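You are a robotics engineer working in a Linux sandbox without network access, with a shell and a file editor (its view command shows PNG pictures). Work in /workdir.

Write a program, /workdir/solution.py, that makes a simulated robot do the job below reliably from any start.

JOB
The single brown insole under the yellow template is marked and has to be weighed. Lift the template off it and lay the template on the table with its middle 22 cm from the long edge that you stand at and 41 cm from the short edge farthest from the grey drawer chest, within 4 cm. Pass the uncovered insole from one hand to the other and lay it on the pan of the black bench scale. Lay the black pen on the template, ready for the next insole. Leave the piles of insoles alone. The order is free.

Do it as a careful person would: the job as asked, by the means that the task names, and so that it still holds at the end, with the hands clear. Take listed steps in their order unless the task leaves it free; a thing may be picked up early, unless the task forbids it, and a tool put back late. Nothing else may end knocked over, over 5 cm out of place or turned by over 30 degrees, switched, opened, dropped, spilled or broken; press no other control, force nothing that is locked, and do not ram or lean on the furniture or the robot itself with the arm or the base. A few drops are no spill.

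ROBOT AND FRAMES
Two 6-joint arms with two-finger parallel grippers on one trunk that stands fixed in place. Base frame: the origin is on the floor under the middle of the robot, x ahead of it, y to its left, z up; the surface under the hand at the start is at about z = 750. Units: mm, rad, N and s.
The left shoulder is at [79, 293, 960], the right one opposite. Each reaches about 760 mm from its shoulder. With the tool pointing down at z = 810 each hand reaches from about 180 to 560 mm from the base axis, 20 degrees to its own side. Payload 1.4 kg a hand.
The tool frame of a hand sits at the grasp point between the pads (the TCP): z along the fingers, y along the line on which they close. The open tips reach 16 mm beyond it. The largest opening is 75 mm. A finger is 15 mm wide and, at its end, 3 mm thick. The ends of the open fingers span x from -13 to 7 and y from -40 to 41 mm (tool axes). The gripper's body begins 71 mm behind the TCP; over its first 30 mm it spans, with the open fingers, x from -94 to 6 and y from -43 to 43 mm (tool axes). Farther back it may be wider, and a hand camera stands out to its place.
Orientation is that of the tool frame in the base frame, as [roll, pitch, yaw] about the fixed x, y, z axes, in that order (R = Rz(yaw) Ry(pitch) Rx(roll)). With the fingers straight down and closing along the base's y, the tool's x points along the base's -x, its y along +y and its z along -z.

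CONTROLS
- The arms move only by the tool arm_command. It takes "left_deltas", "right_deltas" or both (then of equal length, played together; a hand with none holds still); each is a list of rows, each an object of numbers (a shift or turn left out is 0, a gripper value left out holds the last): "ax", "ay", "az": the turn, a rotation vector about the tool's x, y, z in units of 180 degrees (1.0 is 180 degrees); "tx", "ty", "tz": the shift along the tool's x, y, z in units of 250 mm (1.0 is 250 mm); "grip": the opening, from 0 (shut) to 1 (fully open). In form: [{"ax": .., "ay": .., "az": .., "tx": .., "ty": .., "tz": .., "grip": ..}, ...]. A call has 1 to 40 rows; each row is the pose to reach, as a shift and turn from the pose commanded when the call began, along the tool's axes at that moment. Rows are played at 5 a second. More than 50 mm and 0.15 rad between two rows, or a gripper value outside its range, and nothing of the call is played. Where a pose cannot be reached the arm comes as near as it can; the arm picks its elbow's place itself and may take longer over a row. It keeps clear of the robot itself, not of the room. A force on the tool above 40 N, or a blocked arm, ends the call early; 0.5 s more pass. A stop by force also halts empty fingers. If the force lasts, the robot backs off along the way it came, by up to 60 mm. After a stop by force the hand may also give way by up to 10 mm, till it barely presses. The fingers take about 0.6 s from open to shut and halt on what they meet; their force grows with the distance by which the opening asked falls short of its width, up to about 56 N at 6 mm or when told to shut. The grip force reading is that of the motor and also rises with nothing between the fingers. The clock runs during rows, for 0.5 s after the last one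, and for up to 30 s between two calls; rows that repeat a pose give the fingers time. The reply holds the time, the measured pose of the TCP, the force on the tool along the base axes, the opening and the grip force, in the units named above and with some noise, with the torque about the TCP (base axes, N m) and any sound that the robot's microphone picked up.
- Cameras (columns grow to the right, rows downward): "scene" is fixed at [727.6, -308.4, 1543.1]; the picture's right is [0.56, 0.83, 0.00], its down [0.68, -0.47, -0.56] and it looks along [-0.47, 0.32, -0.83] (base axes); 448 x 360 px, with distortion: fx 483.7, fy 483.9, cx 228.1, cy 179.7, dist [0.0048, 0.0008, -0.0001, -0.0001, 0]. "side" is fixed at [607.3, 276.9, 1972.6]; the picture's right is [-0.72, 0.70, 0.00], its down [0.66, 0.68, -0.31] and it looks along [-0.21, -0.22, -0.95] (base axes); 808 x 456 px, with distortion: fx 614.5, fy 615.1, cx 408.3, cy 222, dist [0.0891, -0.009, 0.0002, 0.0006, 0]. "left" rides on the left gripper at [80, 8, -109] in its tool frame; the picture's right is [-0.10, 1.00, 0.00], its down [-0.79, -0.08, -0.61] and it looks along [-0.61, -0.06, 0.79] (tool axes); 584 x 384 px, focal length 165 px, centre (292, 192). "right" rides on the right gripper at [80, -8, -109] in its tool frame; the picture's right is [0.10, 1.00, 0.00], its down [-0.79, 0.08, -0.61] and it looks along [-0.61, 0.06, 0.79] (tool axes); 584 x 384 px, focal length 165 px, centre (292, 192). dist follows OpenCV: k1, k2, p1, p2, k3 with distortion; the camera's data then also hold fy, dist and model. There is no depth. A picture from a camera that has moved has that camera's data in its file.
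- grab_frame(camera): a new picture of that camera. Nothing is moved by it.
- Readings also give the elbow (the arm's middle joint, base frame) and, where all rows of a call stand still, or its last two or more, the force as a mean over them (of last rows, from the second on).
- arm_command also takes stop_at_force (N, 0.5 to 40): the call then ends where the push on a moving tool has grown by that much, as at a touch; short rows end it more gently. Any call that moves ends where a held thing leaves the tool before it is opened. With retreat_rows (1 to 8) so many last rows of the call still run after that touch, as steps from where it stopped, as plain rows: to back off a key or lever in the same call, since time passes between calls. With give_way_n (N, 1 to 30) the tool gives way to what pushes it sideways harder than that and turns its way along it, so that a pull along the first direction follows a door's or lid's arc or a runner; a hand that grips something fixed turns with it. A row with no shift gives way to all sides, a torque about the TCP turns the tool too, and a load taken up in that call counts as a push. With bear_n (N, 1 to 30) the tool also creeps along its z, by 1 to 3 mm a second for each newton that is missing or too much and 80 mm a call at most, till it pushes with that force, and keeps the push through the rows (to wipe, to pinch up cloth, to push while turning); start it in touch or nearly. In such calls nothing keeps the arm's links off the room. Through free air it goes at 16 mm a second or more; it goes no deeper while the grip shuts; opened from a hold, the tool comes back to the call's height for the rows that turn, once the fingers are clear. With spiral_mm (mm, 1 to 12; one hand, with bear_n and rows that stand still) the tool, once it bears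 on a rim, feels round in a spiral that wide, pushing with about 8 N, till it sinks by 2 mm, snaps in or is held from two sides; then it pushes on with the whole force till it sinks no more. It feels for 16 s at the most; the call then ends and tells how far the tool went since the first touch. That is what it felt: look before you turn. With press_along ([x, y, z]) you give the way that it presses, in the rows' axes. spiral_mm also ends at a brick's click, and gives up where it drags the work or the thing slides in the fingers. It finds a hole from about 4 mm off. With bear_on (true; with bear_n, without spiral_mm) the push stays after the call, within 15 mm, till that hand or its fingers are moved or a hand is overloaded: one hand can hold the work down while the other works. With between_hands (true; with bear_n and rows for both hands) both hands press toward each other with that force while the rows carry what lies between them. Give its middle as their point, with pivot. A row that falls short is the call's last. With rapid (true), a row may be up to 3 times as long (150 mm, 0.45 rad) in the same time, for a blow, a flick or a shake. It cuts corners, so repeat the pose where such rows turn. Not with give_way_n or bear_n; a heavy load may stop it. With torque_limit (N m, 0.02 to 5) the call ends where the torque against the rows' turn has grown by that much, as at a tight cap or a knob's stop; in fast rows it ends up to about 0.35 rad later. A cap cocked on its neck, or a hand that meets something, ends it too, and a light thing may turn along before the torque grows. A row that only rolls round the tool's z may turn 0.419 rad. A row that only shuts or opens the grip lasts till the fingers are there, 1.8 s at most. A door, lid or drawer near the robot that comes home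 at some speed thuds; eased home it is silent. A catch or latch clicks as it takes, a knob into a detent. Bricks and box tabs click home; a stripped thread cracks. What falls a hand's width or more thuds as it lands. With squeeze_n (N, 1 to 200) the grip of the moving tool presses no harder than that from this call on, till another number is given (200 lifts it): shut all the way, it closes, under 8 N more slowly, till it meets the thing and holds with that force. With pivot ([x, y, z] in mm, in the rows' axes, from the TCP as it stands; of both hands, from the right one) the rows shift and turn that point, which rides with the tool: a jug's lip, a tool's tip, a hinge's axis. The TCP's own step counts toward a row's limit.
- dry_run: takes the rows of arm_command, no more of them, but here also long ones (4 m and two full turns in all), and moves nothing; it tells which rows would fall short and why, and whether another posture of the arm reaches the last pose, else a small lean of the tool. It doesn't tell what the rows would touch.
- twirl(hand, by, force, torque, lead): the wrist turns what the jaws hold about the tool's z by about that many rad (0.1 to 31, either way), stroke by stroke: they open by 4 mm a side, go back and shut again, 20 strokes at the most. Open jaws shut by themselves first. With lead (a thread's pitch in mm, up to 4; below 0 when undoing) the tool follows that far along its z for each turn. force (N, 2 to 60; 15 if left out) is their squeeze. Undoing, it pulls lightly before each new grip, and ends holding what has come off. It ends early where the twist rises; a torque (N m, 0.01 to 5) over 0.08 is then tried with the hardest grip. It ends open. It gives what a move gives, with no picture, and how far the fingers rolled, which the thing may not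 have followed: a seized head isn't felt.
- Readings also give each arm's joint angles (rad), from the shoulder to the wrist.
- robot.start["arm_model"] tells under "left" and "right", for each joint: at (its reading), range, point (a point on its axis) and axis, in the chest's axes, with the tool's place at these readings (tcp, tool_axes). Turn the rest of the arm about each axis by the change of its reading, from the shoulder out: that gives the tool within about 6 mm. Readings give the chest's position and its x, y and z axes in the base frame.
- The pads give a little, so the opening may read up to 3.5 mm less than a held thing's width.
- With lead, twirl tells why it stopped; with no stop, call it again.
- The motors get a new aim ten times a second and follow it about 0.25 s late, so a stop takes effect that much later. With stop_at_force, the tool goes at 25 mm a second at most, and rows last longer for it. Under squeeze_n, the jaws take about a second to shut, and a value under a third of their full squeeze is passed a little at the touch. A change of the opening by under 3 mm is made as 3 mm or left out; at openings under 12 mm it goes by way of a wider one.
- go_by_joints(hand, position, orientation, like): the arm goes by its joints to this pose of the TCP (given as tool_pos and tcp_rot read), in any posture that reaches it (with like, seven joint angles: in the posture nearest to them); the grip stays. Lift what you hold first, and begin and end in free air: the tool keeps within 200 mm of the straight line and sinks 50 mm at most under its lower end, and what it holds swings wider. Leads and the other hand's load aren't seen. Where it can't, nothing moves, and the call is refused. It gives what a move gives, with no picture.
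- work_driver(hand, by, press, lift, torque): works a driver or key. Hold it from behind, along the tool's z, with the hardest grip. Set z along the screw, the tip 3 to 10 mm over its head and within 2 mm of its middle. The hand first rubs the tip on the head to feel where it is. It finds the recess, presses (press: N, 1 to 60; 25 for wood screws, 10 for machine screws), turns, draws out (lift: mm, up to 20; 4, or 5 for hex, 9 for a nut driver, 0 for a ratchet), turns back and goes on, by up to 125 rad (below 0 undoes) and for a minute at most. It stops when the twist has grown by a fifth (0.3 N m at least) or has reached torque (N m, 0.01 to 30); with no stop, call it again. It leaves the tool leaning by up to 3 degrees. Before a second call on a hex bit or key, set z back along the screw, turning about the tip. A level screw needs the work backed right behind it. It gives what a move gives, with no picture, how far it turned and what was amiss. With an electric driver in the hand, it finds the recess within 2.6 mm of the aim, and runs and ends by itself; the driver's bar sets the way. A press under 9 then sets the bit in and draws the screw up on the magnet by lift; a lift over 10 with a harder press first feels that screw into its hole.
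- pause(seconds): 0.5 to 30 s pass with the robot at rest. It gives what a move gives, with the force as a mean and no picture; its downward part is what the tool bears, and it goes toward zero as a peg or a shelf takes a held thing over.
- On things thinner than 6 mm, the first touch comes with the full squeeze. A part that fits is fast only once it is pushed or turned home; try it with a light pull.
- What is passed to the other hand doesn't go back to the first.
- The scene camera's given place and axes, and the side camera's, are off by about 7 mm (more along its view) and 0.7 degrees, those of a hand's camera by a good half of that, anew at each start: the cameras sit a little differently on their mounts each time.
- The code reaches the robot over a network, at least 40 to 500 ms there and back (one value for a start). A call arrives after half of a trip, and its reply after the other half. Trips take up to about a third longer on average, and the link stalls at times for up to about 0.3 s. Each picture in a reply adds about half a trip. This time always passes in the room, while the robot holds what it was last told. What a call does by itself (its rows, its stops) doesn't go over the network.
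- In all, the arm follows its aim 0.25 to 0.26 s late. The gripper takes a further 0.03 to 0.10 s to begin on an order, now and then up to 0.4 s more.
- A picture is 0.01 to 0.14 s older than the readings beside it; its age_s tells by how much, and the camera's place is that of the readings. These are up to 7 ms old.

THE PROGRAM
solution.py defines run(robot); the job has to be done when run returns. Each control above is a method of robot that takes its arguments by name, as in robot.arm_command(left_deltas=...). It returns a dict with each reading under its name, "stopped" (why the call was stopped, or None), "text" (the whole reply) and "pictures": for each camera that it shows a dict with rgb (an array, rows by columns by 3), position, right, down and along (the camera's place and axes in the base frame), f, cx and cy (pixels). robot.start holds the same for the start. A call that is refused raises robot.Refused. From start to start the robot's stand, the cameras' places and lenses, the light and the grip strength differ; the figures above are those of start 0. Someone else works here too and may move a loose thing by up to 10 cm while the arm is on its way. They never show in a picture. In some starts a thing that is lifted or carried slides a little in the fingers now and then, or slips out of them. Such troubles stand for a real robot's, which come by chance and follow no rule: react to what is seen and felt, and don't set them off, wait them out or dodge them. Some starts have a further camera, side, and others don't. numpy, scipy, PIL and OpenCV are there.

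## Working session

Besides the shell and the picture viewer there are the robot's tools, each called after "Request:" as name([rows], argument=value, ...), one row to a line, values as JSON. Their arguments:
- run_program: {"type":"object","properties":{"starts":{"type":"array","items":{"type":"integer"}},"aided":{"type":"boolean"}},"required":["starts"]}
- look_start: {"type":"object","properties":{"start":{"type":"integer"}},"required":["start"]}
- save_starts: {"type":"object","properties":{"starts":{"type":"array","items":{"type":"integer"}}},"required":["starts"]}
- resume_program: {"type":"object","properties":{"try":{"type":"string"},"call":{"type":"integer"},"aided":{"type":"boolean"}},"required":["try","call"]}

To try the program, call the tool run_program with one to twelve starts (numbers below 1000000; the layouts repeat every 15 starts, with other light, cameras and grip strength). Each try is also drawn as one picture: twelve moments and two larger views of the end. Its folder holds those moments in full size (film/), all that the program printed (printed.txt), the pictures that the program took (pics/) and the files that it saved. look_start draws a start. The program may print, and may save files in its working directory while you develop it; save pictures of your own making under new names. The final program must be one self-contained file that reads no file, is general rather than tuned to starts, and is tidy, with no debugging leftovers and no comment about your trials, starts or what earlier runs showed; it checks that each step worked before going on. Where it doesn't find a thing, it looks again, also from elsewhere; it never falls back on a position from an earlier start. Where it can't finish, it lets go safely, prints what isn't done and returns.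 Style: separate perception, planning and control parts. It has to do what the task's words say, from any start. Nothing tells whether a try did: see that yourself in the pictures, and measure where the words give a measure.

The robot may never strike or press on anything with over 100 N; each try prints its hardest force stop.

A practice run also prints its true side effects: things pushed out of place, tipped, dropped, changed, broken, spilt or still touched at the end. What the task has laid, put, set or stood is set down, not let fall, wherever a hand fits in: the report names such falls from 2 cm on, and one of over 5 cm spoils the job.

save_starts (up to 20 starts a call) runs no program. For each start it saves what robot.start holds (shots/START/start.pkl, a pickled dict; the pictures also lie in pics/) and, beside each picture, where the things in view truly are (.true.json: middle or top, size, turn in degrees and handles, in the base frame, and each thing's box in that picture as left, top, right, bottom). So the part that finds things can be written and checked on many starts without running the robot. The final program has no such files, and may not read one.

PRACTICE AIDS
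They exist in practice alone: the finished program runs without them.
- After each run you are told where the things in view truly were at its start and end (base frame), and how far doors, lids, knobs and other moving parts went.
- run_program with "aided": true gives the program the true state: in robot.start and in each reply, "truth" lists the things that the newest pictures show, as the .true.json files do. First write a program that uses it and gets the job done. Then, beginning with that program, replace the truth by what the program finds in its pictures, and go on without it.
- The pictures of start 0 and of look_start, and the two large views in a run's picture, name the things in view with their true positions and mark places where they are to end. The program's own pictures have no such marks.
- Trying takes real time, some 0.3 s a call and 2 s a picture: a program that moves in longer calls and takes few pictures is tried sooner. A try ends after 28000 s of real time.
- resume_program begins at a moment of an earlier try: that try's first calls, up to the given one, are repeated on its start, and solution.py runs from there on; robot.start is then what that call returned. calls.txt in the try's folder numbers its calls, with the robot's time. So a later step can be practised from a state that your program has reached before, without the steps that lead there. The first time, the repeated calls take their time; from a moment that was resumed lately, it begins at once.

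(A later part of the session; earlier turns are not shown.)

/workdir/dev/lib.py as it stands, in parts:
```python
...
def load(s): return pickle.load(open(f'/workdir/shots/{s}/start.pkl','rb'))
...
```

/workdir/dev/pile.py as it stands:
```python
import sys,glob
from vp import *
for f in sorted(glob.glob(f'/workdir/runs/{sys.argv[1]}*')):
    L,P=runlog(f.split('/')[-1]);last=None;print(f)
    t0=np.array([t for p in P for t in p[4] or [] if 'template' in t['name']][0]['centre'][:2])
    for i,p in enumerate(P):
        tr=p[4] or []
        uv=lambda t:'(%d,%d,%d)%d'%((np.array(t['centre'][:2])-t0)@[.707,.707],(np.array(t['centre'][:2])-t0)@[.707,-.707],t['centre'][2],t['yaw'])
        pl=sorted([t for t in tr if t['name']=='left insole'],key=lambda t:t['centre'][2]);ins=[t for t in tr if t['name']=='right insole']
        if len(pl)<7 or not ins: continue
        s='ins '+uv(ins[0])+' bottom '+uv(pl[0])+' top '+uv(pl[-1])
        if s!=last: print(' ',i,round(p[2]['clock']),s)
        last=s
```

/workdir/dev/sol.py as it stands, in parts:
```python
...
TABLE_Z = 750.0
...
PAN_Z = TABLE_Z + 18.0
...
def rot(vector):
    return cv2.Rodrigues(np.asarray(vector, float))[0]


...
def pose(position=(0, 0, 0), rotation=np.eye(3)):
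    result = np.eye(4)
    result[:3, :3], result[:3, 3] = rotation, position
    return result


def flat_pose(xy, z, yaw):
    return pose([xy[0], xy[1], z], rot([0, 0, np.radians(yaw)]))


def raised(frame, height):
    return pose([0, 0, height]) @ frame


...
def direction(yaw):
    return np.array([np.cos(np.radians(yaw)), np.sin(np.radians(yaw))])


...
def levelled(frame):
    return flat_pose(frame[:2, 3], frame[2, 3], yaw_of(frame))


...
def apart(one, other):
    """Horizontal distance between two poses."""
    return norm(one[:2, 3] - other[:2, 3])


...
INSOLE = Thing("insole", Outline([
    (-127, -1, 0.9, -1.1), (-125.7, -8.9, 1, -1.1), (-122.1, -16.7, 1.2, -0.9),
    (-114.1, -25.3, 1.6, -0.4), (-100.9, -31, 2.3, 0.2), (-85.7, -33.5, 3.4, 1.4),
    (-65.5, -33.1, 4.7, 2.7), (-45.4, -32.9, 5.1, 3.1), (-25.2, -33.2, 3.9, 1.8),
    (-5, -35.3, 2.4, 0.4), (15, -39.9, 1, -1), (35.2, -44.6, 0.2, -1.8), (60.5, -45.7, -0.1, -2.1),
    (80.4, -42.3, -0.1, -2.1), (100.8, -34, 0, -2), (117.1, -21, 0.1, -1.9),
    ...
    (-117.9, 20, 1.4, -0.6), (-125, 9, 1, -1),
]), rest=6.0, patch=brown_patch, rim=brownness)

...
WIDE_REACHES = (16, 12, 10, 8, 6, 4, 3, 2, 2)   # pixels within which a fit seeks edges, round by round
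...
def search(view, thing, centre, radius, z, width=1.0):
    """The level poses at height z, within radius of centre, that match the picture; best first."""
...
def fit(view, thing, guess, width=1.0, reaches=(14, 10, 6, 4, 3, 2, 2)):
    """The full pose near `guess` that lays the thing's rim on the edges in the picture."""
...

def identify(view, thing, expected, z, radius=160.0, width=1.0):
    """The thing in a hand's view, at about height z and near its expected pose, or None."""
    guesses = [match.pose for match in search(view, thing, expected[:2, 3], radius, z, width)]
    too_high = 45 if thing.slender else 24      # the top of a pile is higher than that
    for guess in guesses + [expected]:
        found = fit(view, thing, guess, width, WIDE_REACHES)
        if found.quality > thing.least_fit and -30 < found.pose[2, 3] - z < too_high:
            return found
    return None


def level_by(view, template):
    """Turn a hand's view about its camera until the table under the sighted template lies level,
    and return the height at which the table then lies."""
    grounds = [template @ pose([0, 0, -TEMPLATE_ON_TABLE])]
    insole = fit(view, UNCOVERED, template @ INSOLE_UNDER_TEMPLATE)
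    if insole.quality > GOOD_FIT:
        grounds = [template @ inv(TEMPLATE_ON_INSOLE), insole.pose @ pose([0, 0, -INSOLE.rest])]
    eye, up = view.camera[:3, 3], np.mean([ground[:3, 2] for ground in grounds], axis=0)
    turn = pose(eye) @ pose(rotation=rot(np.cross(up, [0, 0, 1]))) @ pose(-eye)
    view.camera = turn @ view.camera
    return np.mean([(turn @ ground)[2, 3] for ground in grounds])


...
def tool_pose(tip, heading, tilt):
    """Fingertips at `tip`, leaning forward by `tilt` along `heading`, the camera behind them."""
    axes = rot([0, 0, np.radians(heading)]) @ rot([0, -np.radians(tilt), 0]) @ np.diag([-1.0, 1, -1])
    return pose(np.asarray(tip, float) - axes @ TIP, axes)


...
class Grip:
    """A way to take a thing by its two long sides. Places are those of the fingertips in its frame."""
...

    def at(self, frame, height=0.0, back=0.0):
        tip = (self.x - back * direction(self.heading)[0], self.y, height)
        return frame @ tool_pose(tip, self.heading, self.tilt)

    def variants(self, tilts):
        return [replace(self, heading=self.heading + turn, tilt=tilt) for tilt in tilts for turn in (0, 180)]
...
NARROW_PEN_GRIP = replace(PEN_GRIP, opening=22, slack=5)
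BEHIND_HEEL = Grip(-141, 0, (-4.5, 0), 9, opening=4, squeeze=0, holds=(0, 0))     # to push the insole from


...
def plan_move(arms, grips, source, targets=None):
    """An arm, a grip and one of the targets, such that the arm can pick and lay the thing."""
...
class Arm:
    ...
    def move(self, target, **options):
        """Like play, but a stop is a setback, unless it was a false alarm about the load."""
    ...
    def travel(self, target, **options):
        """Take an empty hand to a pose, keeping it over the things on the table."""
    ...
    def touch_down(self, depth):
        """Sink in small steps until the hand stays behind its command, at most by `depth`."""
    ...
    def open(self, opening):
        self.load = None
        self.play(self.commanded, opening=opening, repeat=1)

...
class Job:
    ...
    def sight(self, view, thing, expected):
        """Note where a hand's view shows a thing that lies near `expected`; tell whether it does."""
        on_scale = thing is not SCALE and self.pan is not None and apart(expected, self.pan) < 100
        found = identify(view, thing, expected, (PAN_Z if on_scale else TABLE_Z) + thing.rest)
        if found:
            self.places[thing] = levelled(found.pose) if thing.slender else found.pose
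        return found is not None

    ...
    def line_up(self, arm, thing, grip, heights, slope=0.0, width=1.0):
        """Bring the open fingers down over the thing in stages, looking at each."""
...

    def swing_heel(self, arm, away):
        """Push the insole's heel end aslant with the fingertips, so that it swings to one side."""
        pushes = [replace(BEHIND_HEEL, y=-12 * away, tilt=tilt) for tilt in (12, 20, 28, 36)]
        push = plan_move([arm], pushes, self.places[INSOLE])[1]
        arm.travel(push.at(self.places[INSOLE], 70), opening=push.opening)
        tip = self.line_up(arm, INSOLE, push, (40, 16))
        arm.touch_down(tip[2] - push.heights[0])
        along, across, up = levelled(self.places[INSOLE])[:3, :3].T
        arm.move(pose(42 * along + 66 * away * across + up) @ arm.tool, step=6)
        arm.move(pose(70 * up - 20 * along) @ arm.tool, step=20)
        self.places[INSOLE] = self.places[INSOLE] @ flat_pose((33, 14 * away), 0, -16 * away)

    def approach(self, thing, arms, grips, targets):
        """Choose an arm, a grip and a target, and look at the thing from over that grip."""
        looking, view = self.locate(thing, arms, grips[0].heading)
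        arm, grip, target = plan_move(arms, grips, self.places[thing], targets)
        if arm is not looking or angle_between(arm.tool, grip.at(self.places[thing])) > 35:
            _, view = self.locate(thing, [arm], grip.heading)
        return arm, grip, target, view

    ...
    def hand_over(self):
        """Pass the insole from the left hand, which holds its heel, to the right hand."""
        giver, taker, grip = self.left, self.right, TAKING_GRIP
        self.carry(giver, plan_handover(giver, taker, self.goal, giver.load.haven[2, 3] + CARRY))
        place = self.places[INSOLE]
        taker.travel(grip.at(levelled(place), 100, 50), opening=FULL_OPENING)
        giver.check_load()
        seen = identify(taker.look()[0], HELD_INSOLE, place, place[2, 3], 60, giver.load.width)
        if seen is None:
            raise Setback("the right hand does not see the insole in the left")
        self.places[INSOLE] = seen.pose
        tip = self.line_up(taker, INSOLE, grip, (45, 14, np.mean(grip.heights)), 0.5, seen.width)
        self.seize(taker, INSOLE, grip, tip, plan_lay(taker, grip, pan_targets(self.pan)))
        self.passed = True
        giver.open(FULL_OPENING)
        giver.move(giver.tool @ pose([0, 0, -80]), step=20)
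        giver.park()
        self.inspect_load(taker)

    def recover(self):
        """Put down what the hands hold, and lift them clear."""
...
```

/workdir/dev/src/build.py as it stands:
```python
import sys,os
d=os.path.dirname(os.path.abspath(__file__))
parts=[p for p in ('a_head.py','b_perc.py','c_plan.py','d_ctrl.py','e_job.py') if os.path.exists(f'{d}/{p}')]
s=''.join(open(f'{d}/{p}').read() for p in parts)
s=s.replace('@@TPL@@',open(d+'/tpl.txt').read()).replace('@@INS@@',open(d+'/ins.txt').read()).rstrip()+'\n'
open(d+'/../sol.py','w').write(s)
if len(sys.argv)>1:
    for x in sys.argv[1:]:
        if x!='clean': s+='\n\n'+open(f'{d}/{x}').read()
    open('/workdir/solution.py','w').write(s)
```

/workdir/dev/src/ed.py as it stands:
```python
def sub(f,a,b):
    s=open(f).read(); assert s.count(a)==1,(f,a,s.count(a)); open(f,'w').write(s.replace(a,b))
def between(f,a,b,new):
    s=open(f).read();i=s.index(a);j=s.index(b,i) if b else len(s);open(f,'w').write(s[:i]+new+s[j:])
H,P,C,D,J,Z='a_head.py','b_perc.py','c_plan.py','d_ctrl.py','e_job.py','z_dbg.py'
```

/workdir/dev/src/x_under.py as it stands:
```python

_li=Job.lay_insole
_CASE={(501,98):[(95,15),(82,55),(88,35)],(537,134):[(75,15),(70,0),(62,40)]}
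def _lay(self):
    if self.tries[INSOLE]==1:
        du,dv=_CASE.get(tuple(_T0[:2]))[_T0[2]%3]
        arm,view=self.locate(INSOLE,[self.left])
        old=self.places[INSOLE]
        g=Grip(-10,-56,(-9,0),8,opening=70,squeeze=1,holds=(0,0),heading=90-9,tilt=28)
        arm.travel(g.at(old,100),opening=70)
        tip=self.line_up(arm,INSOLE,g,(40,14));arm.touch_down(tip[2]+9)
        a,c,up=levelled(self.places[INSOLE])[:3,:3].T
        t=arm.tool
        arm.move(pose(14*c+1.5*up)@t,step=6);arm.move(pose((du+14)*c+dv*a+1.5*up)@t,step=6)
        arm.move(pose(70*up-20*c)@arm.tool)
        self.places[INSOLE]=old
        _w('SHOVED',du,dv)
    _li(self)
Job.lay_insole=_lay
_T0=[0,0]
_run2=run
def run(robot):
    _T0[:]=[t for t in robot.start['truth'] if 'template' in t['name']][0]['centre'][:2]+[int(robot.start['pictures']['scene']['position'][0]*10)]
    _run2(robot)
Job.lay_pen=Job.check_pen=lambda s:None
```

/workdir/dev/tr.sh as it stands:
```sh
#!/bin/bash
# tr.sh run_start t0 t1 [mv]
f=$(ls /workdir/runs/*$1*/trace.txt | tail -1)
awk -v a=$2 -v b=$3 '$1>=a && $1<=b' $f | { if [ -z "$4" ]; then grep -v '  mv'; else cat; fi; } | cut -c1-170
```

```bash
cd /workdir/dev; ./tr.sh 018_start21 66 110 1 | cut -c1-110
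```

```text
  66.0     mv r [ 348.3 -231.7  877.6] err [ 1.4 -2.4  2.6] F [ 0.3 -1.9  2. ] o 75.0 0.0   
  66.0   mount 0.85 [-3.1  0.8  4.5]
  66.0   search 17 scale 0.62 [ 362. -216.] 135; 0.31 [ 322. -178.] -45; 0.27 [ 376. -168.] 45;
  66.0   fit 17 scale 0.81 w1.00 [ 362.4 -213.8  764.5] [ -1.2  -0.9 135.8]
  66.0 == calibrate
  66.0 == pick_insole
  69.2     mv r [ 269.2 -377.8  978.7] err [-0.8  2.2 -1.3] F [-3.5  1.2 -2.9] o 75.0 0.0   
  72.1     mv l [490.8 120.3 879.5] err [-2.2  3.5  4.5] F [-9.2  2.9 -2.4] o 75.0 0.1   
  72.1   mount 0.88 [-0.8 -4.1  0.6]
  72.1   search 18 insole 0.83 [575.7 109. ] -48; 0.44 [541.7 147. ] -51;
  72.1   fit 18 insole 1.00 w1.00 [576.9 108.9 753.8] [ -1.3  -1.1 -47.2]
  73.8     mv l [557.4 130.  882.7] err [ 0.7 -0.9  7.7] F [ 0.  -0.6  0.3] o 75.0 0.1   
  73.8   mount 0.79 [-0.9 -4.   0.5]
  73.8   search 19 insole 0.72 [580.9 108.9] -48; 0.40 [696.9 176.9] 117;
  73.8   fit 19 insole 0.91 w1.00 [578.7 112.1 752.4] [  0.3  -1.5 -46.9]
  73.8 plan left -77 0.0 42 [578.7 112.1 752.4] [  0.    0.  -46.9]
  73.8 crowd 0.33 0.00 1.0
  73.8 == swing_heel
  73.8 plan left -141 0.0 12 [578.7 112.1 752.4] [  0.    0.  -46.9]
  76.2     mv l [487.1 223.2 828.8] err [-2.3 -1.  -6.3] F [-5.   0.4 -0.6] o 14.8 0.1   
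  77.6     mv l [491.1 223.7 822.2] err [ 1.3 -0.5  3.4] F [-1.3  0.8  1.4] o 3.1 0.1   
  78.5     mv l [494.1 222.5 793.4] err [ 3.7 -1.2  4.6] F [ 3.5 -0.9  1.4] o 3.1 0.0   
  79.4     mv l [487.1 223.  785.2] err [ 0.6 -2.   1. ] F [-3.5  0.7  1.3] o 3.1 0.1   
  80.3     mv l [488.5 224.2 788.1] err [-1.2 -1.5  0.3] F [-10.    0.6  -0.5] o 3.1 0.1   
  80.3   fit 20 insole 1.00 w1.00 [576.6 113.8 756.9] [ -0.6  -2.4 -46.1]
  80.3  follow insole [-138.5   12.2   37.5]
  81.5     mv l [491.2 224.2 772.6] err [ 2.6 -1.7  5.9] F [ 0.5 -1.   1.5] o 3.1 0.1   
  82.4     mv l [486.2 224.4 764.5] err [ 1.8 -1.5  3.5] F [-4.8  0.5  0.8] o 3.1 0.1   
  83.2     mv l [486.3 224.6 764.9] err [ 1.  -1.1  1.4] F [-0.9 -0.7  0.3] o 3.1 0.1   
  84.1     mv l [486.2 224.7 765. ] err [ 0.1 -0.7 -0.6] F [ 2.4 -1.2 -0.9] o 3.1 0.1   
  85.0     mv l [485.5 224.5 765.2] err [-1.5 -0.4 -2.4] F [-0.4 -0.1 -1.7] o 3.1 0.0   
  85.0   fit 21 insole 0.78 w1.00 [574.9 111.  755. ] [ -1.3  -1.9 -47.6]
  85.0  follow insole [-143.9    9.6   14.9]
  86.2     mv l [485.7 224.9 764.8] err [-1.3  0.  -0.3] F [-0.2 -0.2  0.7] o 3.1 0.1   
  87.0     mv l [486.8 224.7 764.9] err [-0.3 -0.2  2.3] F [-0.3 -0.5  1.3] o 3.1 0.0   
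  87.9     mv l [488.4 224.1 764.5] err [ 1.3 -0.8  4.4] F [-3.3 -0.2  2.3] o 3.1 0.1   
  88.8     mv l [489.8 224.4 764.2] err [ 2.6 -0.5  6.6] F [-0.3  0.   1.8] o 3.1 0.1   
  89.7     mv l [489.2 224.  760.7] err [ 2.  -0.9  5.6] F [-2.7  0.   3.1] o 3.1 0.1   
  90.5     mv l [489.3 224.4 759.5] err [ 2.1 -0.4  6.9] F [-0.3 -0.1  1.6] o 3.1 0.0   
  91.4     mv l [489.1 224.3 756.3] err [ 1.9 -0.6  6.2] F [0.  0.  0.6] o 3.1 0.1   
  92.3     mv l [489.6 223.9 754.2] err [ 2.4 -0.9  6.6] F [2.  0.2 1.4] o 3.1 0.1   
  93.2     mv l [490.1 224.4 751.7] err [ 2.9 -0.5  6.6] F [ 0.6 -0.6  2.5] o 3.1 0.2   
  94.0     mv l [490.4 224.2 750.2] err [ 3.1 -0.6  7.6] F [-0.3  0.9  3.9] o 3.1 0.2   
  94.9     mv l [490.3 224.4 750. ] err [ 3.1 -0.5  9.9] F [-2.6  0.5  5. ] o 3.1 0.0   
  95.8     mv l [490.4 224.2 749.9] err [ 3.1 -0.6 12.3] F [-0.2  0.5  4.9] o 3.0 0.1   
  95.8 touch True [490.4 224.2 749.9]
  99.2     mv l [471.9 156.5 751.3] err [2.  7.4 0.4] F [ 5.1 -0.6 -0.9] o 3.1 0.2   
 100.7     mv l [455.  170.1 815.7] err [-3.2 -1.3 -5.6] F [ 8.6 -2.7 -1.8] o 3.1 0.0   
 101.8     mv l [451.2 170.3 853.5] err [-3.6  0.2 -6.6] F [-0.7 -0.1 -2. ] o 3.1 0.1   
 103.3     mv l [561.6  94.6 880.5] err [0.1 1.8 5.5] F [-4.1  2.4 -0.6] o 74.5 0.2   
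 103.3   mount 0.84 [-0.6 -4.2  0.3]
 103.3   search 22 insole 0.81 [594.8  81.2] -42; 0.45 [674.8  13.2] 141; 0.43 [556.8 115.2] -45;
 103.3   fit 22 insole 0.99 w1.00 [591.2  83.9 753.9] [ -0.3  -1.  -40.4]
 103.3 plan left -77 0.0 42 [591.2  83.9 753.9] [  0.    0.  -40.4]
 103.3 crowd 0.00 0.00 0
 103.3 crowd 0.41 0.00 1.0
 103.3 == lift
 105.2     mv l [527.3 132.7 787.2] err [-3.6 -0.6 -5.3] F [ 6.7 -3.  -3.2] o 74.5 0.1   
 106.1     mv l [528.3 134.2 788.8] err [-6.2  0.5 -9.1] F [-3.8  0.1 -1.5] o 74.5 0.0   
 107.2     mv l [531.4 133.5 792.6] err [-6.1  0.8 -9.1] F [ 4.3 -1.  -1.7] o 74.5 0.0   
 107.2   fit 23 insole 1.00 w1.00 [589.9  87.5 758.5] [  0.4  -1.4 -40.3]
 107.2  follow insole [-73.3  -3.4  36. ]
 108.3     mv l [539.4 132.6 789.8] err [ 2.9 -2.6  9.8] F [-0.6  1.2  2.9] o 74.5 0.1   
 109.2     mv l [527.4 135.2 767.3] err [ 0.8 -3.6  6.4] F [ 1.4 -0.6  3.7] o 74.5 0.0   
 110.0     mv l [528.4 136.6 767.6] err [-0.5 -3.3  3.4] F [ 1.4 -0.1  0.9] o 74.5 0.0   
```

```bash
cd /workdir/dev/src; python3 - <<'E'
from ed import *
sub(C,'''
    def at(self, frame, height=0.0, back=0.0):
        tip = (self.x - back * direction(self.heading)[0], self.y, height)
        return frame @ tool_pose(tip, self.heading, self.tilt)
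''','''    roll: float = 0.0           # about the thing's x

    def at(self, frame, height=0.0, back=0.0):
        tip = pose((self.x - back * direction(self.heading)[0], self.y, height),
                   rot([np.radians(self.roll), 0, 0]))
        return frame @ tip @ tool_pose((0, 0, 0), self.heading, self.tilt)
''')
sub(C,"BEHIND_HEEL = Grip(-141, 0, (-4.5, 0), 9, opening=4, squeeze=0, holds=(0, 0))     # to push the insole from\n",
'''
# To swing the insole's heel toward +y, the shut fingertips come down on that side, pass behind the
# heel and push it back aslant.
HEEL_PUSH = Grip(-147, 35, (-4.5, 0), 9, opening=4, squeeze=0, holds=(0, 0), roll=-15)
HEEL_PUSH_PATH = ((-147, -23), (-134, -23), (-104, 32))
''')
between(J,'    def swing_heel(','    def approach(','''    def swing_heel(self, arm, side):
        """Push the insole's heel to one side, along its y."""
        pushes = [replace(HEEL_PUSH, y=side * HEEL_PUSH.y, roll=side * HEEL_PUSH.roll, tilt=tilt)
                  for tilt in (12, 20, 28, 36)]
        push = plan_move([arm], pushes, self.places[INSOLE])[1]
        arm.travel(push.at(self.places[INSOLE], 70), opening=push.opening)
        tip = self.line_up(arm, INSOLE, push, (40, 16))
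        arm.touch_down(tip[2] - push.heights[0])
        place, down = levelled(self.places[INSOLE]), raised(arm.tool, 1)
        for x, y in HEEL_PUSH_PATH:
            arm.move(pose(place[:3, :2] @ ((x, side * y) - tip[:2])) @ down, step=6)
        arm.move(pose(place[:3, :3] @ (-20, 0, 70)) @ arm.tool, step=20)
        self.places[INSOLE] = place @ flat_pose((25, 12 * side), 0, -16 * side)

''')
sub('x_under.py',"g=Grip(-10,-56,(-9,0),8,opening=70,squeeze=1,holds=(0,0),heading=90-9,tilt=28)","g=Grip(8,-57,(-9,0),8,opening=70,squeeze=1,holds=(0,0),heading=90-6,tilt=20)")
sub('x_under.py',"arm.move(pose(14*c+1.5*up)@t,step=6);arm.move(pose((du+14)*c+dv*a+1.5*up)@t,step=6)","arm.move(pose(14*c-2.5*up)@t,step=6);arm.move(pose((du+8)*c+dv*a-2.5*up)@t,step=6)")
sub('x_under.py',"[(95,15),(82,55),(88,35)],(537,134):[(75,15),(70,0),(62,40)]","[(95,15),(82,35),(88,25)],(537,134):[(75,15),(80,0),(62,40)]")
open('x_under.py','a').write("TRIES=3\nJob.hand_over=lambda s:(s.recover(),_stop())\ndef _stop(): raise KeyError\n")
E
python3 build.py z_dbg.py x_under.py
```

```text
(no output)
```

Request:
run_program(starts=[0,21,3], aided=true)

```text
start 0: the program ran to its end; ended at 140 s after 145 calls; force stops 0; side effects: none; picture: runs/019_start0/film.png
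truly, at the start (base frame, mm): left marking template middle [501.0, 98.0, 759.0], turned -45.0 degrees; table marking spot top [481.0, -85.0, 750.0], turned -135.0 degrees; right insole middle [510.0, 99.0, 756.0], turned -45.0 degrees; bench scale pan top [380.0, -225.0, 768.0], turned -135.0 degrees; pen middle [305.0, -11.0, 755.0], turned -108.0 degrees; bench scale tare button middle [268.0, -190.0, 769.0], slid to -0.0 (shut 0.0, open 2.0); left insole middle [611.0, 197.0, 791.0], turned -45.0 degrees; left insole middle [608.0, 202.0, 785.0], turned -45.0 degrees; bench scale middle [368.0, -212.0, 759.0], turned -135.0 degrees; left insole middle [619.0, 214.0, 780.0], turned -47.0 degrees; left insole middle [624.0, 230.0, 774.0], turned -49.0 degrees; left insole middle [629.0, 243.0, 767.0], turned -51.0 degrees; left insole middle [633.0, 253.0, 761.0], turned -51.0 degrees; left insole middle [636.0, 262.0, 755.0], turned -52.0 degrees; paper slip middle [541.0, -272.0, 751.0], its own corners [[532.0, -228.0, 750.0], [497.0, -264.0, 750.0], [549.0, -316.0, 750.0], [585.0, -281.0, 750.0]], 100% lying open; marked left insole middle [273.0, -479.0, 805.0], turned 136.0 degrees
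truly, at the end (base frame, mm): left marking template middle [467.0, -39.0, 755.0], turned -45.0 degrees; table marking spot top [481.0, -85.0, 750.0], turned -135.0 degrees; right insole middle [554.0, 40.0, 756.0], turned -32.0 degrees; bench scale pan top [380.0, -225.0, 768.0], turned -135.0 degrees; pen middle [305.0, -11.0, 755.0], turned -108.0 degrees; marked left insole middle [275.0, -495.0, 824.0], turned 131.0 degrees; marked left insole middle [273.0, -489.0, 818.0], turned 132.0 degrees; marked left insole middle [279.0, -492.0, 812.0], turned 132.0 degrees; marked left insole middle [273.0, -479.0, 805.0], turned 136.0 degrees; marked left insole middle [285.0, -487.0, 799.0], turned 135.0 degrees; marked left insole middle [283.0, -482.0, 793.0], turned 136.0 degrees; marked left insole middle [292.0, -486.0, 787.0], turned 138.0 degrees; marked left insole middle [300.0, -485.0, 781.0], turned 138.0 degrees; marked left insole middle [294.0, -482.0, 775.0], turned 136.0 degrees; marked left insole middle [288.0, -467.0, 768.0], turned 137.0 degrees; marked left insole middle [300.0, -476.0, 761.0], turned 142.0 degrees
truly, parts that move: bench scale tare button slides from 0 (shut) to 2 (open) mm: -0 at the start, -0 to -0 on the way, -0 at the end
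Setback in passing the insole from hand to hand onto the scale: the insole has moved.
Done: laying the template at its place on the table
NOT done: passing the insole from hand to hand onto the scale
NOT done: laying the pen on the template
Traceback (most recent call last):
  File "solution.py", line 1423, in run
    try: _run(robot)
         ~~~~^^^^^^^
  File "solution.py", line 1377, in run
    job.work()
    ~~~~~~~~^^
  File "solution.py", line 1357, in work
    self.see_to(INSOLE, self.lay_insole, self.check_insole)
    ~~~~~~~~~~~^^^^^^^^^^^^^^^^^^^^^^^^^^^^^^^^^^^^^^^^^^^^
  File "solution.py", line 1342, in see_to
    lay()
    ~~~^^
  File "solution.py", line 1446, in _lay
    _li(self)
    ~~~^^^^^^
  File "solution.py", line 1303, in lay_insole
    self.hand_over()
    ~~~~~~~~~~~~~~^^
  File "solution.py", line 1455, in <lambda>
    Job.hand_over=lambda s:(s.recover(),_stop())
                                        ~~~~~^^
  File "solution.py", line 1456, in _stop
    def _stop(): raise KeyError
                 ^^^^^^^^^^^^^^
KeyError

start 21: the program ran to its end; ended at 250 s after 177 calls; force stops 0; side effects: none; picture: runs/019_start21/film.png
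truly, at the start (base frame, mm): left marking template middle [501.0, 98.0, 759.0], turned -45.0 degrees; table marking spot top [481.0, -85.0, 750.0], turned -135.0 degrees; right insole middle [510.0, 99.0, 756.0], turned -45.0 degrees; bench scale pan top [380.0, -225.0, 768.0], turned -135.0 degrees; pen middle [305.0, -11.0, 755.0], turned -108.0 degrees; bench scale tare button middle [268.0, -190.0, 769.0], slid to -0.0 (shut 0.0, open 2.0); bench scale middle [368.0, -212.0, 759.0], turned -135.0 degrees; paper slip middle [541.0, -272.0, 751.0], its own corners [[532.0, -228.0, 750.0], [497.0, -264.0, 750.0], [549.0, -316.0, 750.0], [585.0, -281.0, 750.0]], 100% lying open; wedge insole middle [643.0, -206.0, 835.0], turned -148.0 degrees; wedge insole middle [636.0, -194.0, 812.0], turned -147.0 degrees; wedge insole middle [645.0, -217.0, 842.0], turned -148.0 degrees; wedge insole middle [642.0, -209.0, 828.0], turned -145.0 degrees; wedge insole middle [642.0, -198.0, 820.0], turned -146.0 degrees; wedge insole middle [632.0, -182.0, 790.0], turned -145.0 degrees; marked left insole middle [273.0, -479.0, 805.0], turned 136.0 degrees; wedge insole middle [638.0, -186.0, 797.0], turned -146.0 degrees
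truly, at the end (base frame, mm): left marking template middle [467.0, -47.0, 755.0], turned -45.0 degrees; table marking spot top [481.0, -85.0, 750.0], turned -135.0 degrees; right insole middle [585.0, 150.0, 756.0], turned -51.0 degrees; bench scale pan top [380.0, -225.0, 768.0], turned -135.0 degrees; pen middle [305.0, -11.0, 755.0], turned -108.0 degrees; marked left insole middle [275.0, -495.0, 824.0], turned 131.0 degrees; marked left insole middle [273.0, -489.0, 818.0], turned 132.0 degrees; marked left insole middle [279.0, -492.0, 812.0], turned 132.0 degrees; marked left insole middle [273.0, -479.0, 805.0], turned 136.0 degrees; marked left insole middle [285.0, -487.0, 799.0], turned 135.0 degrees; marked left insole middle [283.0, -482.0, 793.0], turned 136.0 degrees; marked left insole middle [292.0, -486.0, 787.0], turned 138.0 degrees; marked left insole middle [300.0, -485.0, 781.0], turned 138.0 degrees; marked left insole middle [294.0, -482.0, 775.0], turned 136.0 degrees; marked left insole middle [288.0, -467.0, 768.0], turned 137.0 degrees; marked left insole middle [300.0, -476.0, 761.0], turned 142.0 degrees
truly, parts that move: bench scale tare button slides from 0 (shut) to 2 (open) mm: -0 at the start, -0 to -0 on the way, -0 at the end
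Setback in passing the insole from hand to hand onto the scale: the insole is not to be seen.
Setback in passing the insole from hand to hand onto the scale: the insole is not to be seen.
Setback in passing the insole from hand to hand onto the scale: the insole is not to be seen.
Done: laying the template at its place on the table
NOT done: passing the insole from hand to hand onto the scale
Done: laying the pen on the template

start 3: the program ran to its end; ended at 131 s after 132 calls; force stops 0; side effects: none; picture: runs/019_start3/film.png
truly, at the start (base frame, mm): left marking template middle [537.0, 134.0, 759.0], turned -45.0 degrees; table marking spot top [516.0, -49.0, 750.0], turned -135.0 degrees; right insole middle [545.0, 135.0, 756.0], turned -45.0 degrees; bench scale pan top [416.0, -190.0, 768.0], turned -135.0 degrees; pen middle [341.0, 24.0, 755.0], turned -108.0 degrees; bench scale tare button middle [303.0, -155.0, 769.0], slid to -0.0 (shut 0.0, open 2.0); bench scale middle [403.0, -177.0, 759.0], turned -135.0 degrees; paper slip middle [576.0, -237.0, 751.0], its own corners [[568.0, -193.0, 750.0], [532.0, -228.0, 750.0], [585.0, -281.0, 750.0], [620.0, -245.0, 750.0]], 100% lying open; marked left insole middle [308.0, -444.0, 805.0], turned 136.0 degrees; marked left insole middle [308.0, -454.0, 818.0], turned 132.0 degrees; marked left insole middle [311.0, -460.0, 824.0], turned 131.0 degrees; marked left insole middle [314.0, -457.0, 812.0], turned 132.0 degrees; marked left insole middle [318.0, -447.0, 793.0], turned 136.0 degrees; marked left insole middle [324.0, -432.0, 768.0], turned 137.0 degrees; marked left insole middle [321.0, -452.0, 799.0], turned 135.0 degrees; marked left insole middle [327.0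, -450.0, 787.0], turned 138.0 degrees
truly, at the end (base frame, mm): left marking template middle [496.0, -17.0, 755.0], turned -46.0 degrees; table marking spot top [516.0, -49.0, 750.0], turned -135.0 degrees; right insole middle [543.0, 98.0, 756.0], turned -46.0 degrees; bench scale pan top [416.0, -190.0, 768.0], turned -135.0 degrees; pen middle [341.0, 24.0, 755.0], turned -108.0 degrees; marked left insole middle [311.0, -460.0, 824.0], turned 131.0 degrees; marked left insole middle [308.0, -454.0, 818.0], turned 132.0 degrees; marked left insole middle [314.0, -457.0, 812.0], turned 132.0 degrees; marked left insole middle [308.0, -444.0, 805.0], turned 136.0 degrees; marked left insole middle [321.0, -452.0, 799.0], turned 135.0 degrees; marked left insole middle [318.0, -447.0, 793.0], turned 136.0 degrees; marked left insole middle [327.0, -450.0, 787.0], turned 138.0 degrees; marked left insole middle [335.0, -449.0, 781.0], turned 138.0 degrees; marked left insole middle [330.0, -446.0, 775.0], turned 136.0 degrees; marked left insole middle [324.0, -432.0, 768.0], turned 137.0 degrees; marked left insole middle [335.0, -441.0, 761.0], turned 142.0 degrees
truly, parts that move: bench scale tare button slides from 0 (shut) to 2 (open) mm: -0 at the start, -0 to -0 on the way, -0 at the end
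Setback in passing the insole from hand to hand onto the scale: the insole has moved.
Done: laying the template at its place on the table
NOT done: passing the insole from hand to hand onto the scale
NOT done: laying the pen on the template
Traceback (most recent call last):
  File "solution.py", line 1423, in run
    try: _run(robot)
         ~~~~^^^^^^^
  File "solution.py", line 1377, in run
    job.work()
    ~~~~~~~~^^
  File "solution.py", line 1357, in work
    self.see_to(INSOLE, self.lay_insole, self.check_insole)
    ~~~~~~~~~~~^^^^^^^^^^^^^^^^^^^^^^^^^^^^^^^^^^^^^^^^^^^^
  File "solution.py", line 1342, in see_to
    lay()
    ~~~^^
  File "solution.py", line 1446, in _lay
    _li(self)
    ~~~^^^^^^
  File "solution.py", line 1303, in lay_insole
    self.hand_over()
    ~~~~~~~~~~~~~~^^
  File "solution.py", line 1455, in <lambda>
    Job.hand_over=lambda s:(s.recover(),_stop())
                                        ~~~~~^^
  File "solution.py", line 1456, in _stop
    def _stop(): raise KeyError
                 ^^^^^^^^^^^^^^
KeyError
```

```bash
cd /workdir/dev; python3 pile.py 019 | cut -c1-90 | awk 'NR<60'; grep -h "SHOVED\|crowd\|swing\|PRINT S\|plan left -147" ../runs/019_*/trace.txt | cut -c1-150
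```

```text
/workdir/runs/019_start0
  4 12 ins (7,5,756)-45 bottom (211,-20,755)-52 top (147,7,791)-45
  9 31 ins (7,5,755)-45 bottom (211,-20,755)-52 top (147,7,791)-45
  10 35 ins (8,5,756)-45 bottom (211,-20,755)-52 top (147,7,791)-45
  19 74 ins (72,41,756)-48 bottom (211,-20,755)-52 top (147,7,791)-45
  22 102 ins (59,66,756)-31 bottom (211,-20,755)-52 top (147,7,791)-45
/workdir/runs/019_start21
  4 12 ins (7,5,756)-45 bottom (211,-20,755)-52 top (147,7,791)-45
  9 27 ins (7,5,755)-45 bottom (211,-20,755)-52 top (147,7,791)-45
  10 32 ins (9,6,756)-45 bottom (211,-20,755)-52 top (147,7,791)-45
  20 90 ins (96,22,756)-51 bottom (211,-20,755)-52 top (147,7,791)-45
/workdir/runs/019_start3
  8 24 ins (6,4,756)-45 bottom (210,-19,755)-52 top (146,7,791)-45
  56.7 PRINT Setback in passing the insole from hand to hand onto the scale: the insole has moved.
  73.5 crowd 0.74 0.00 1.0
  73.5 == swing_heel
  73.5 plan left -147 0.0 12 [584.2 114.3 757.7] [  0.    0.  -48.8]
 101.9 crowd 0.00 0.00 0
 101.9 crowd 0.51 0.00 1.0
  73.5 SHOVED 95 15
 139.8 PRINT Setback in passing the insole from hand to hand onto the scale: the insole is not to be seen.
 191.1 PRINT Setback in passing the insole from hand to hand onto the scale: the insole is not to be seen.
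 242.9 PRINT Setback in passing the insole from hand to hand onto the scale: the insole is not to be seen.
  70.1 PRINT Setback in passing the insole from hand to hand onto the scale: the insole has moved.
  86.3 crowd 0.00 0.00 0
  86.3 crowd 0.00 0.00 0
```

```bash
cd /workdir/dev; ./tr.sh 019_start21 80 140 | cut -c1-130; python3 vp.py 019_start21 2 1.1 0 0 584 384 19 20 21 22 23 24
```

```text
  81.7   mount 0.88 [-3.1  0.9  4.5]
  81.7   search 18 scale 0.63 [ 362. -218.] 135; 0.31 [ 322. -178.] -45; 0.27 [ 376. -168.] 45;
  81.7   fit 18 scale 0.81 w1.00 [ 362.4 -213.9  764.4] [ -1.3  -0.8 135.8]
  81.7 == calibrate
  81.7 == pick_insole
  87.7   mount 0.90 [-0.8 -4.1  0.7]
  87.7   search 19 insole 0.53 [587.8 141.5] -54;
  87.7   fit 19 insole 0.70 w1.00 [587.1 142.6 756.4] [  0.8  -0.4 -52.2]
  89.5   mount 0.91 [-0.9 -4.1  0.7]
  89.5   search 20 insole 0.48 [591.1 142.6] -51;
  89.5   fit 20 insole 0.54 w1.00 [587.3 148.8 755. ] [ -1.7  -1.2 -52.2]
  89.5   fit 20 insole 0.54 w1.00 [587.3 148.9 755.1] [ -1.6  -1.2 -52.2]
  92.9   search 21 insole 0.56 [582. 154.] -51; 0.42 [634. 272.] -51; 0.41 [ 648. -156.] 27;
  92.9   search 22 insole 0.45 [550. 170.] 117; 0.41 [584. 132.] -48; 0.41 [ 508. -376.] -93;
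  97.5   mount 0.87 [-0.9 -4.1  0.6]
  97.5   search 23 insole 0.49 [588. 142.] -54;
  97.5   fit 23 insole 0.53 w1.00 [587.5 145.1 753.7] [ -1.4  -1.5 -52.5]
  97.5   fit 23 insole 0.53 w1.00 [587.5 145.1 753.7] [ -1.4  -1.5 -52.5]
  99.5   mount 0.82 [-0.8 -4.2  0.7]
  99.5   search 24 insole 0.45 [584. 150.] -54; 0.45 [700. 146.] 102;
  99.5   fit 24 insole 0.52 w1.00 [587.4 146.8 751.4] [  0.8  -1.8 -51.6]
  99.5   fit 24 insole 0.40 w1.00 [679.1 167.4 772. ] [  0.2  -3.7 106.4]
  99.5   fit 24 insole 0.48 w1.00 [659.7 257.9 742.3] [-32.9  -3.3 -50.9]
 102.5   mount 0.84 [-0.9 -3.9 -0. ]
 102.5   search 25 insole 0.58 [588. 142.] -51; 0.45 [636. 264.] 138; 0.43 [ 784. -196.] -51;
 108.7   mount 0.85 [-3.1  0.8  4.6]
 108.7   search 26 insole 0.71 [574. 146.] -51;
 114.7   mount 0.75 [-1.1 -4.2  1.3]
 114.7   search 27 insole 0.52 [586. 146.] -54; 0.47 [638. 264.] 135; 0.44 [564. 272.] -111;
 119.2   mount 0.93 [-0.7 -4.  -0.2]
 119.2   search 28 insole
 119.2   fit 28 insole 0.11 w1.00 [547.2 258.9 747.3] [   2.5    0.4 -105.8]
 124.2   mount 0.87 [-3.   0.9  4.4]
 124.2   search 29 insole 0.56 [568. 138.] -57; 0.42 [ 644. -158.] 27; 0.41 [628.  56.] 132;
 130.4   mount 0.79 [-0.5 -4.3 -0. ]
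 130.4   search 30 insole
 130.4   fit 30 insole 0.27 w1.00 [669.2  41.8 739.3] [ 10.7   5.7 129.4]
 132.5   mount 0.72 [-0.8 -4.1  0.1]
 132.5   search 31 insole 0.42 [592. 142.] -54; 0.41 [708. 166.] 120; 0.41 [ 782. -188.] 141;
 136.1   mount 0.84 [-0.6 -4.  -0.2]
 136.1   search 32 insole 0.71 [586. 150.] -54;
 136.1   fit 32 insole 0.85 w1.00 [586.6 148.6 754.7] [  0.7   0.2 -51.2]
 139.8   mount 0.91 [-1.  -4.1  0.7]
 139.8   search 33 insole 0.49 [590.6 142.6] -51;
 139.8   fit 33 insole 0.54 w1.00 [587.6 149.6 756.1] [ -1.4  -0.9 -52.2]
 139.8   fit 33 insole 0.54 w1.00 [587.6 149.7 756.3] [ -1.4  -0.9 -52.2]
 139.8 PRINT Setback in passing the insole from hand to hand onto the scale: the insole is not to be seen.
 139.8 == recover
 139.8 == pick_insole
```

View /workdir/dev/out/t.png

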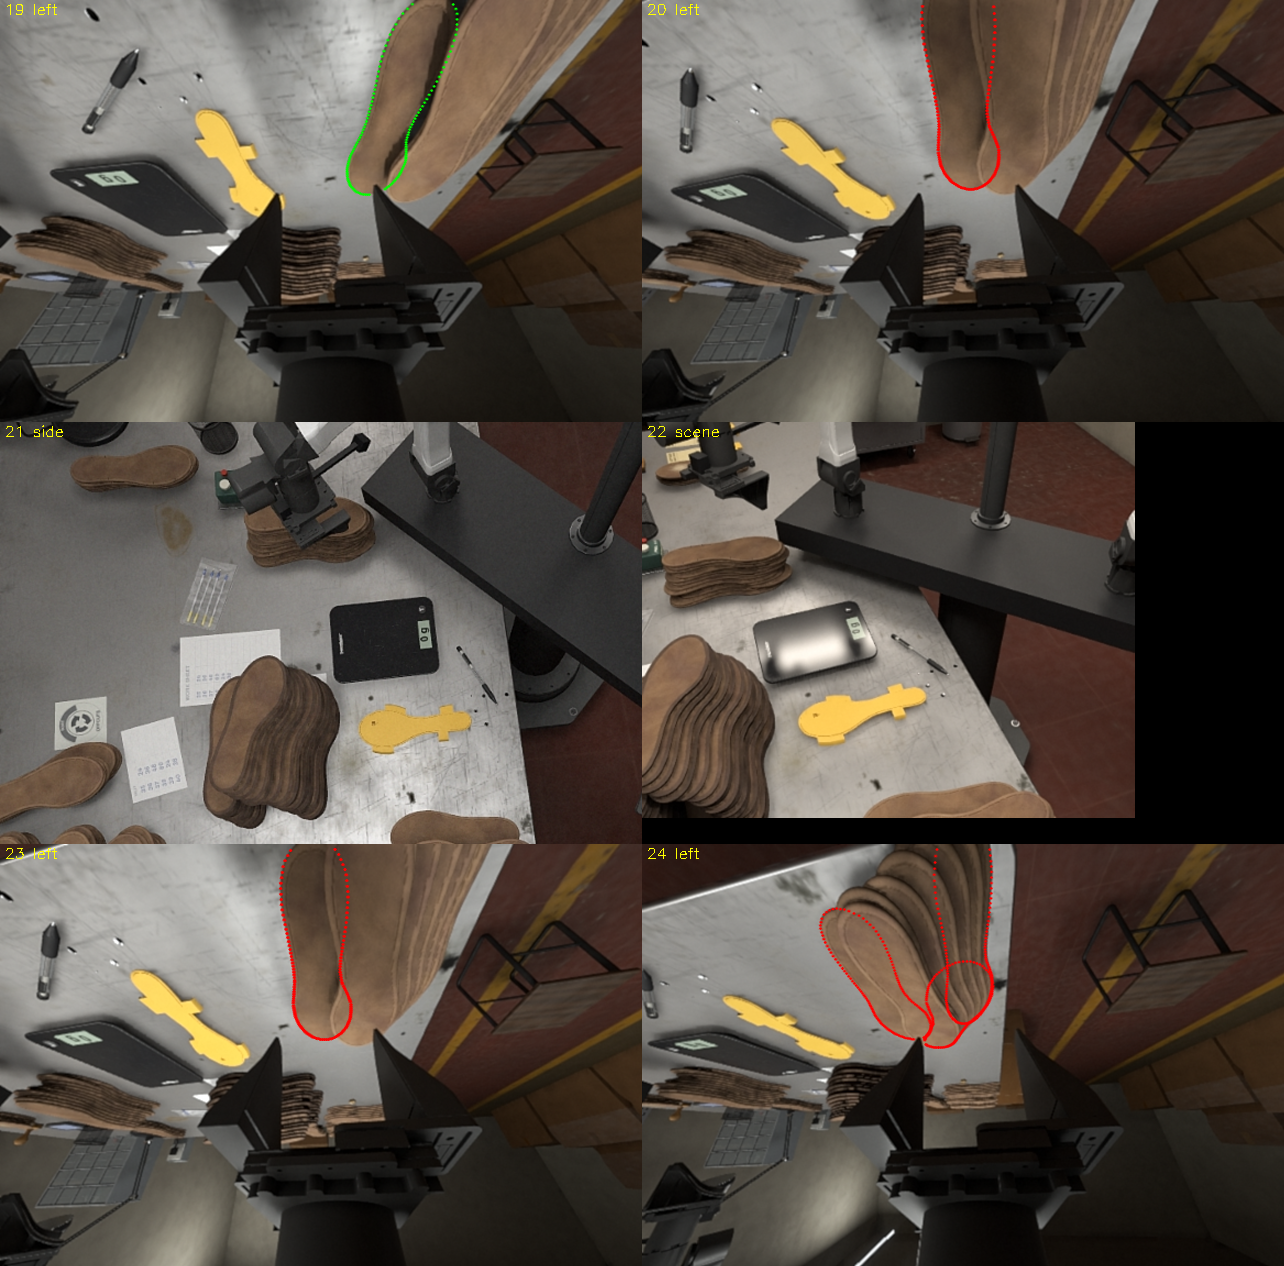

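```bash
cd /workdir/dev/src; python3 - <<'E'
from ed import *
between(P,'def identify(','def level_by(','''def identify(view, thing, expected, z, known=None, radius=160.0, width=1.0):
    """The thing in a hand's view, at about height z and near its expected pose, or None.
    Where it is `known` to have been last, it may be half hidden."""
    guesses = [match.pose for match in search(view, thing, expected[:2, 3], radius, z, width)]
    too_high = 45 if thing.slender else 24      # the top of a pile is higher than that
    half_hidden = None
    for guess in guesses + [expected]:
        found = fit(view, thing, guess, width, WIDE_REACHES)
        if not -30 < found.pose[2, 3] - z < too_high:
            continue
        if found.quality > thing.least_fit:
            return found
        if found.quality > 0.47 and known is not None and apart(found.pose, known) < 20:
            half_hidden = half_hidden or found
    return half_hidden


''')
sub(P,"]), rest=6.0, patch=brown_patch, rim=brownness)","]), rest=6.0, patch=brown_patch, rim=brownness, least_fit=0.65)")
sub(J,"""        found = identify(view, thing, expected, (PAN_Z if on_scale else TABLE_Z) + thing.rest)
""","""        z = (PAN_Z if on_scale else TABLE_Z) + thing.rest
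        found = identify(view, thing, expected, z, self.places.get(thing))
""")
sub(J,"place[2, 3], 60, giver.load.width)","place[2, 3], radius=60, width=giver.load.width)")
sub('x_under.py',"Job.hand_over=lambda s:(s.recover(),_stop())\ndef _stop(): raise KeyError\n","Job.hand_over=lambda s:(s.recover(),_stop())\ndef _stop(): raise KeyError\n_tb.format_exc=lambda:str(__import__('sys').exc_info()[:2])\n")
E
python3 build.py z_dbg.py x_under.py
```

```text
(no output)
```

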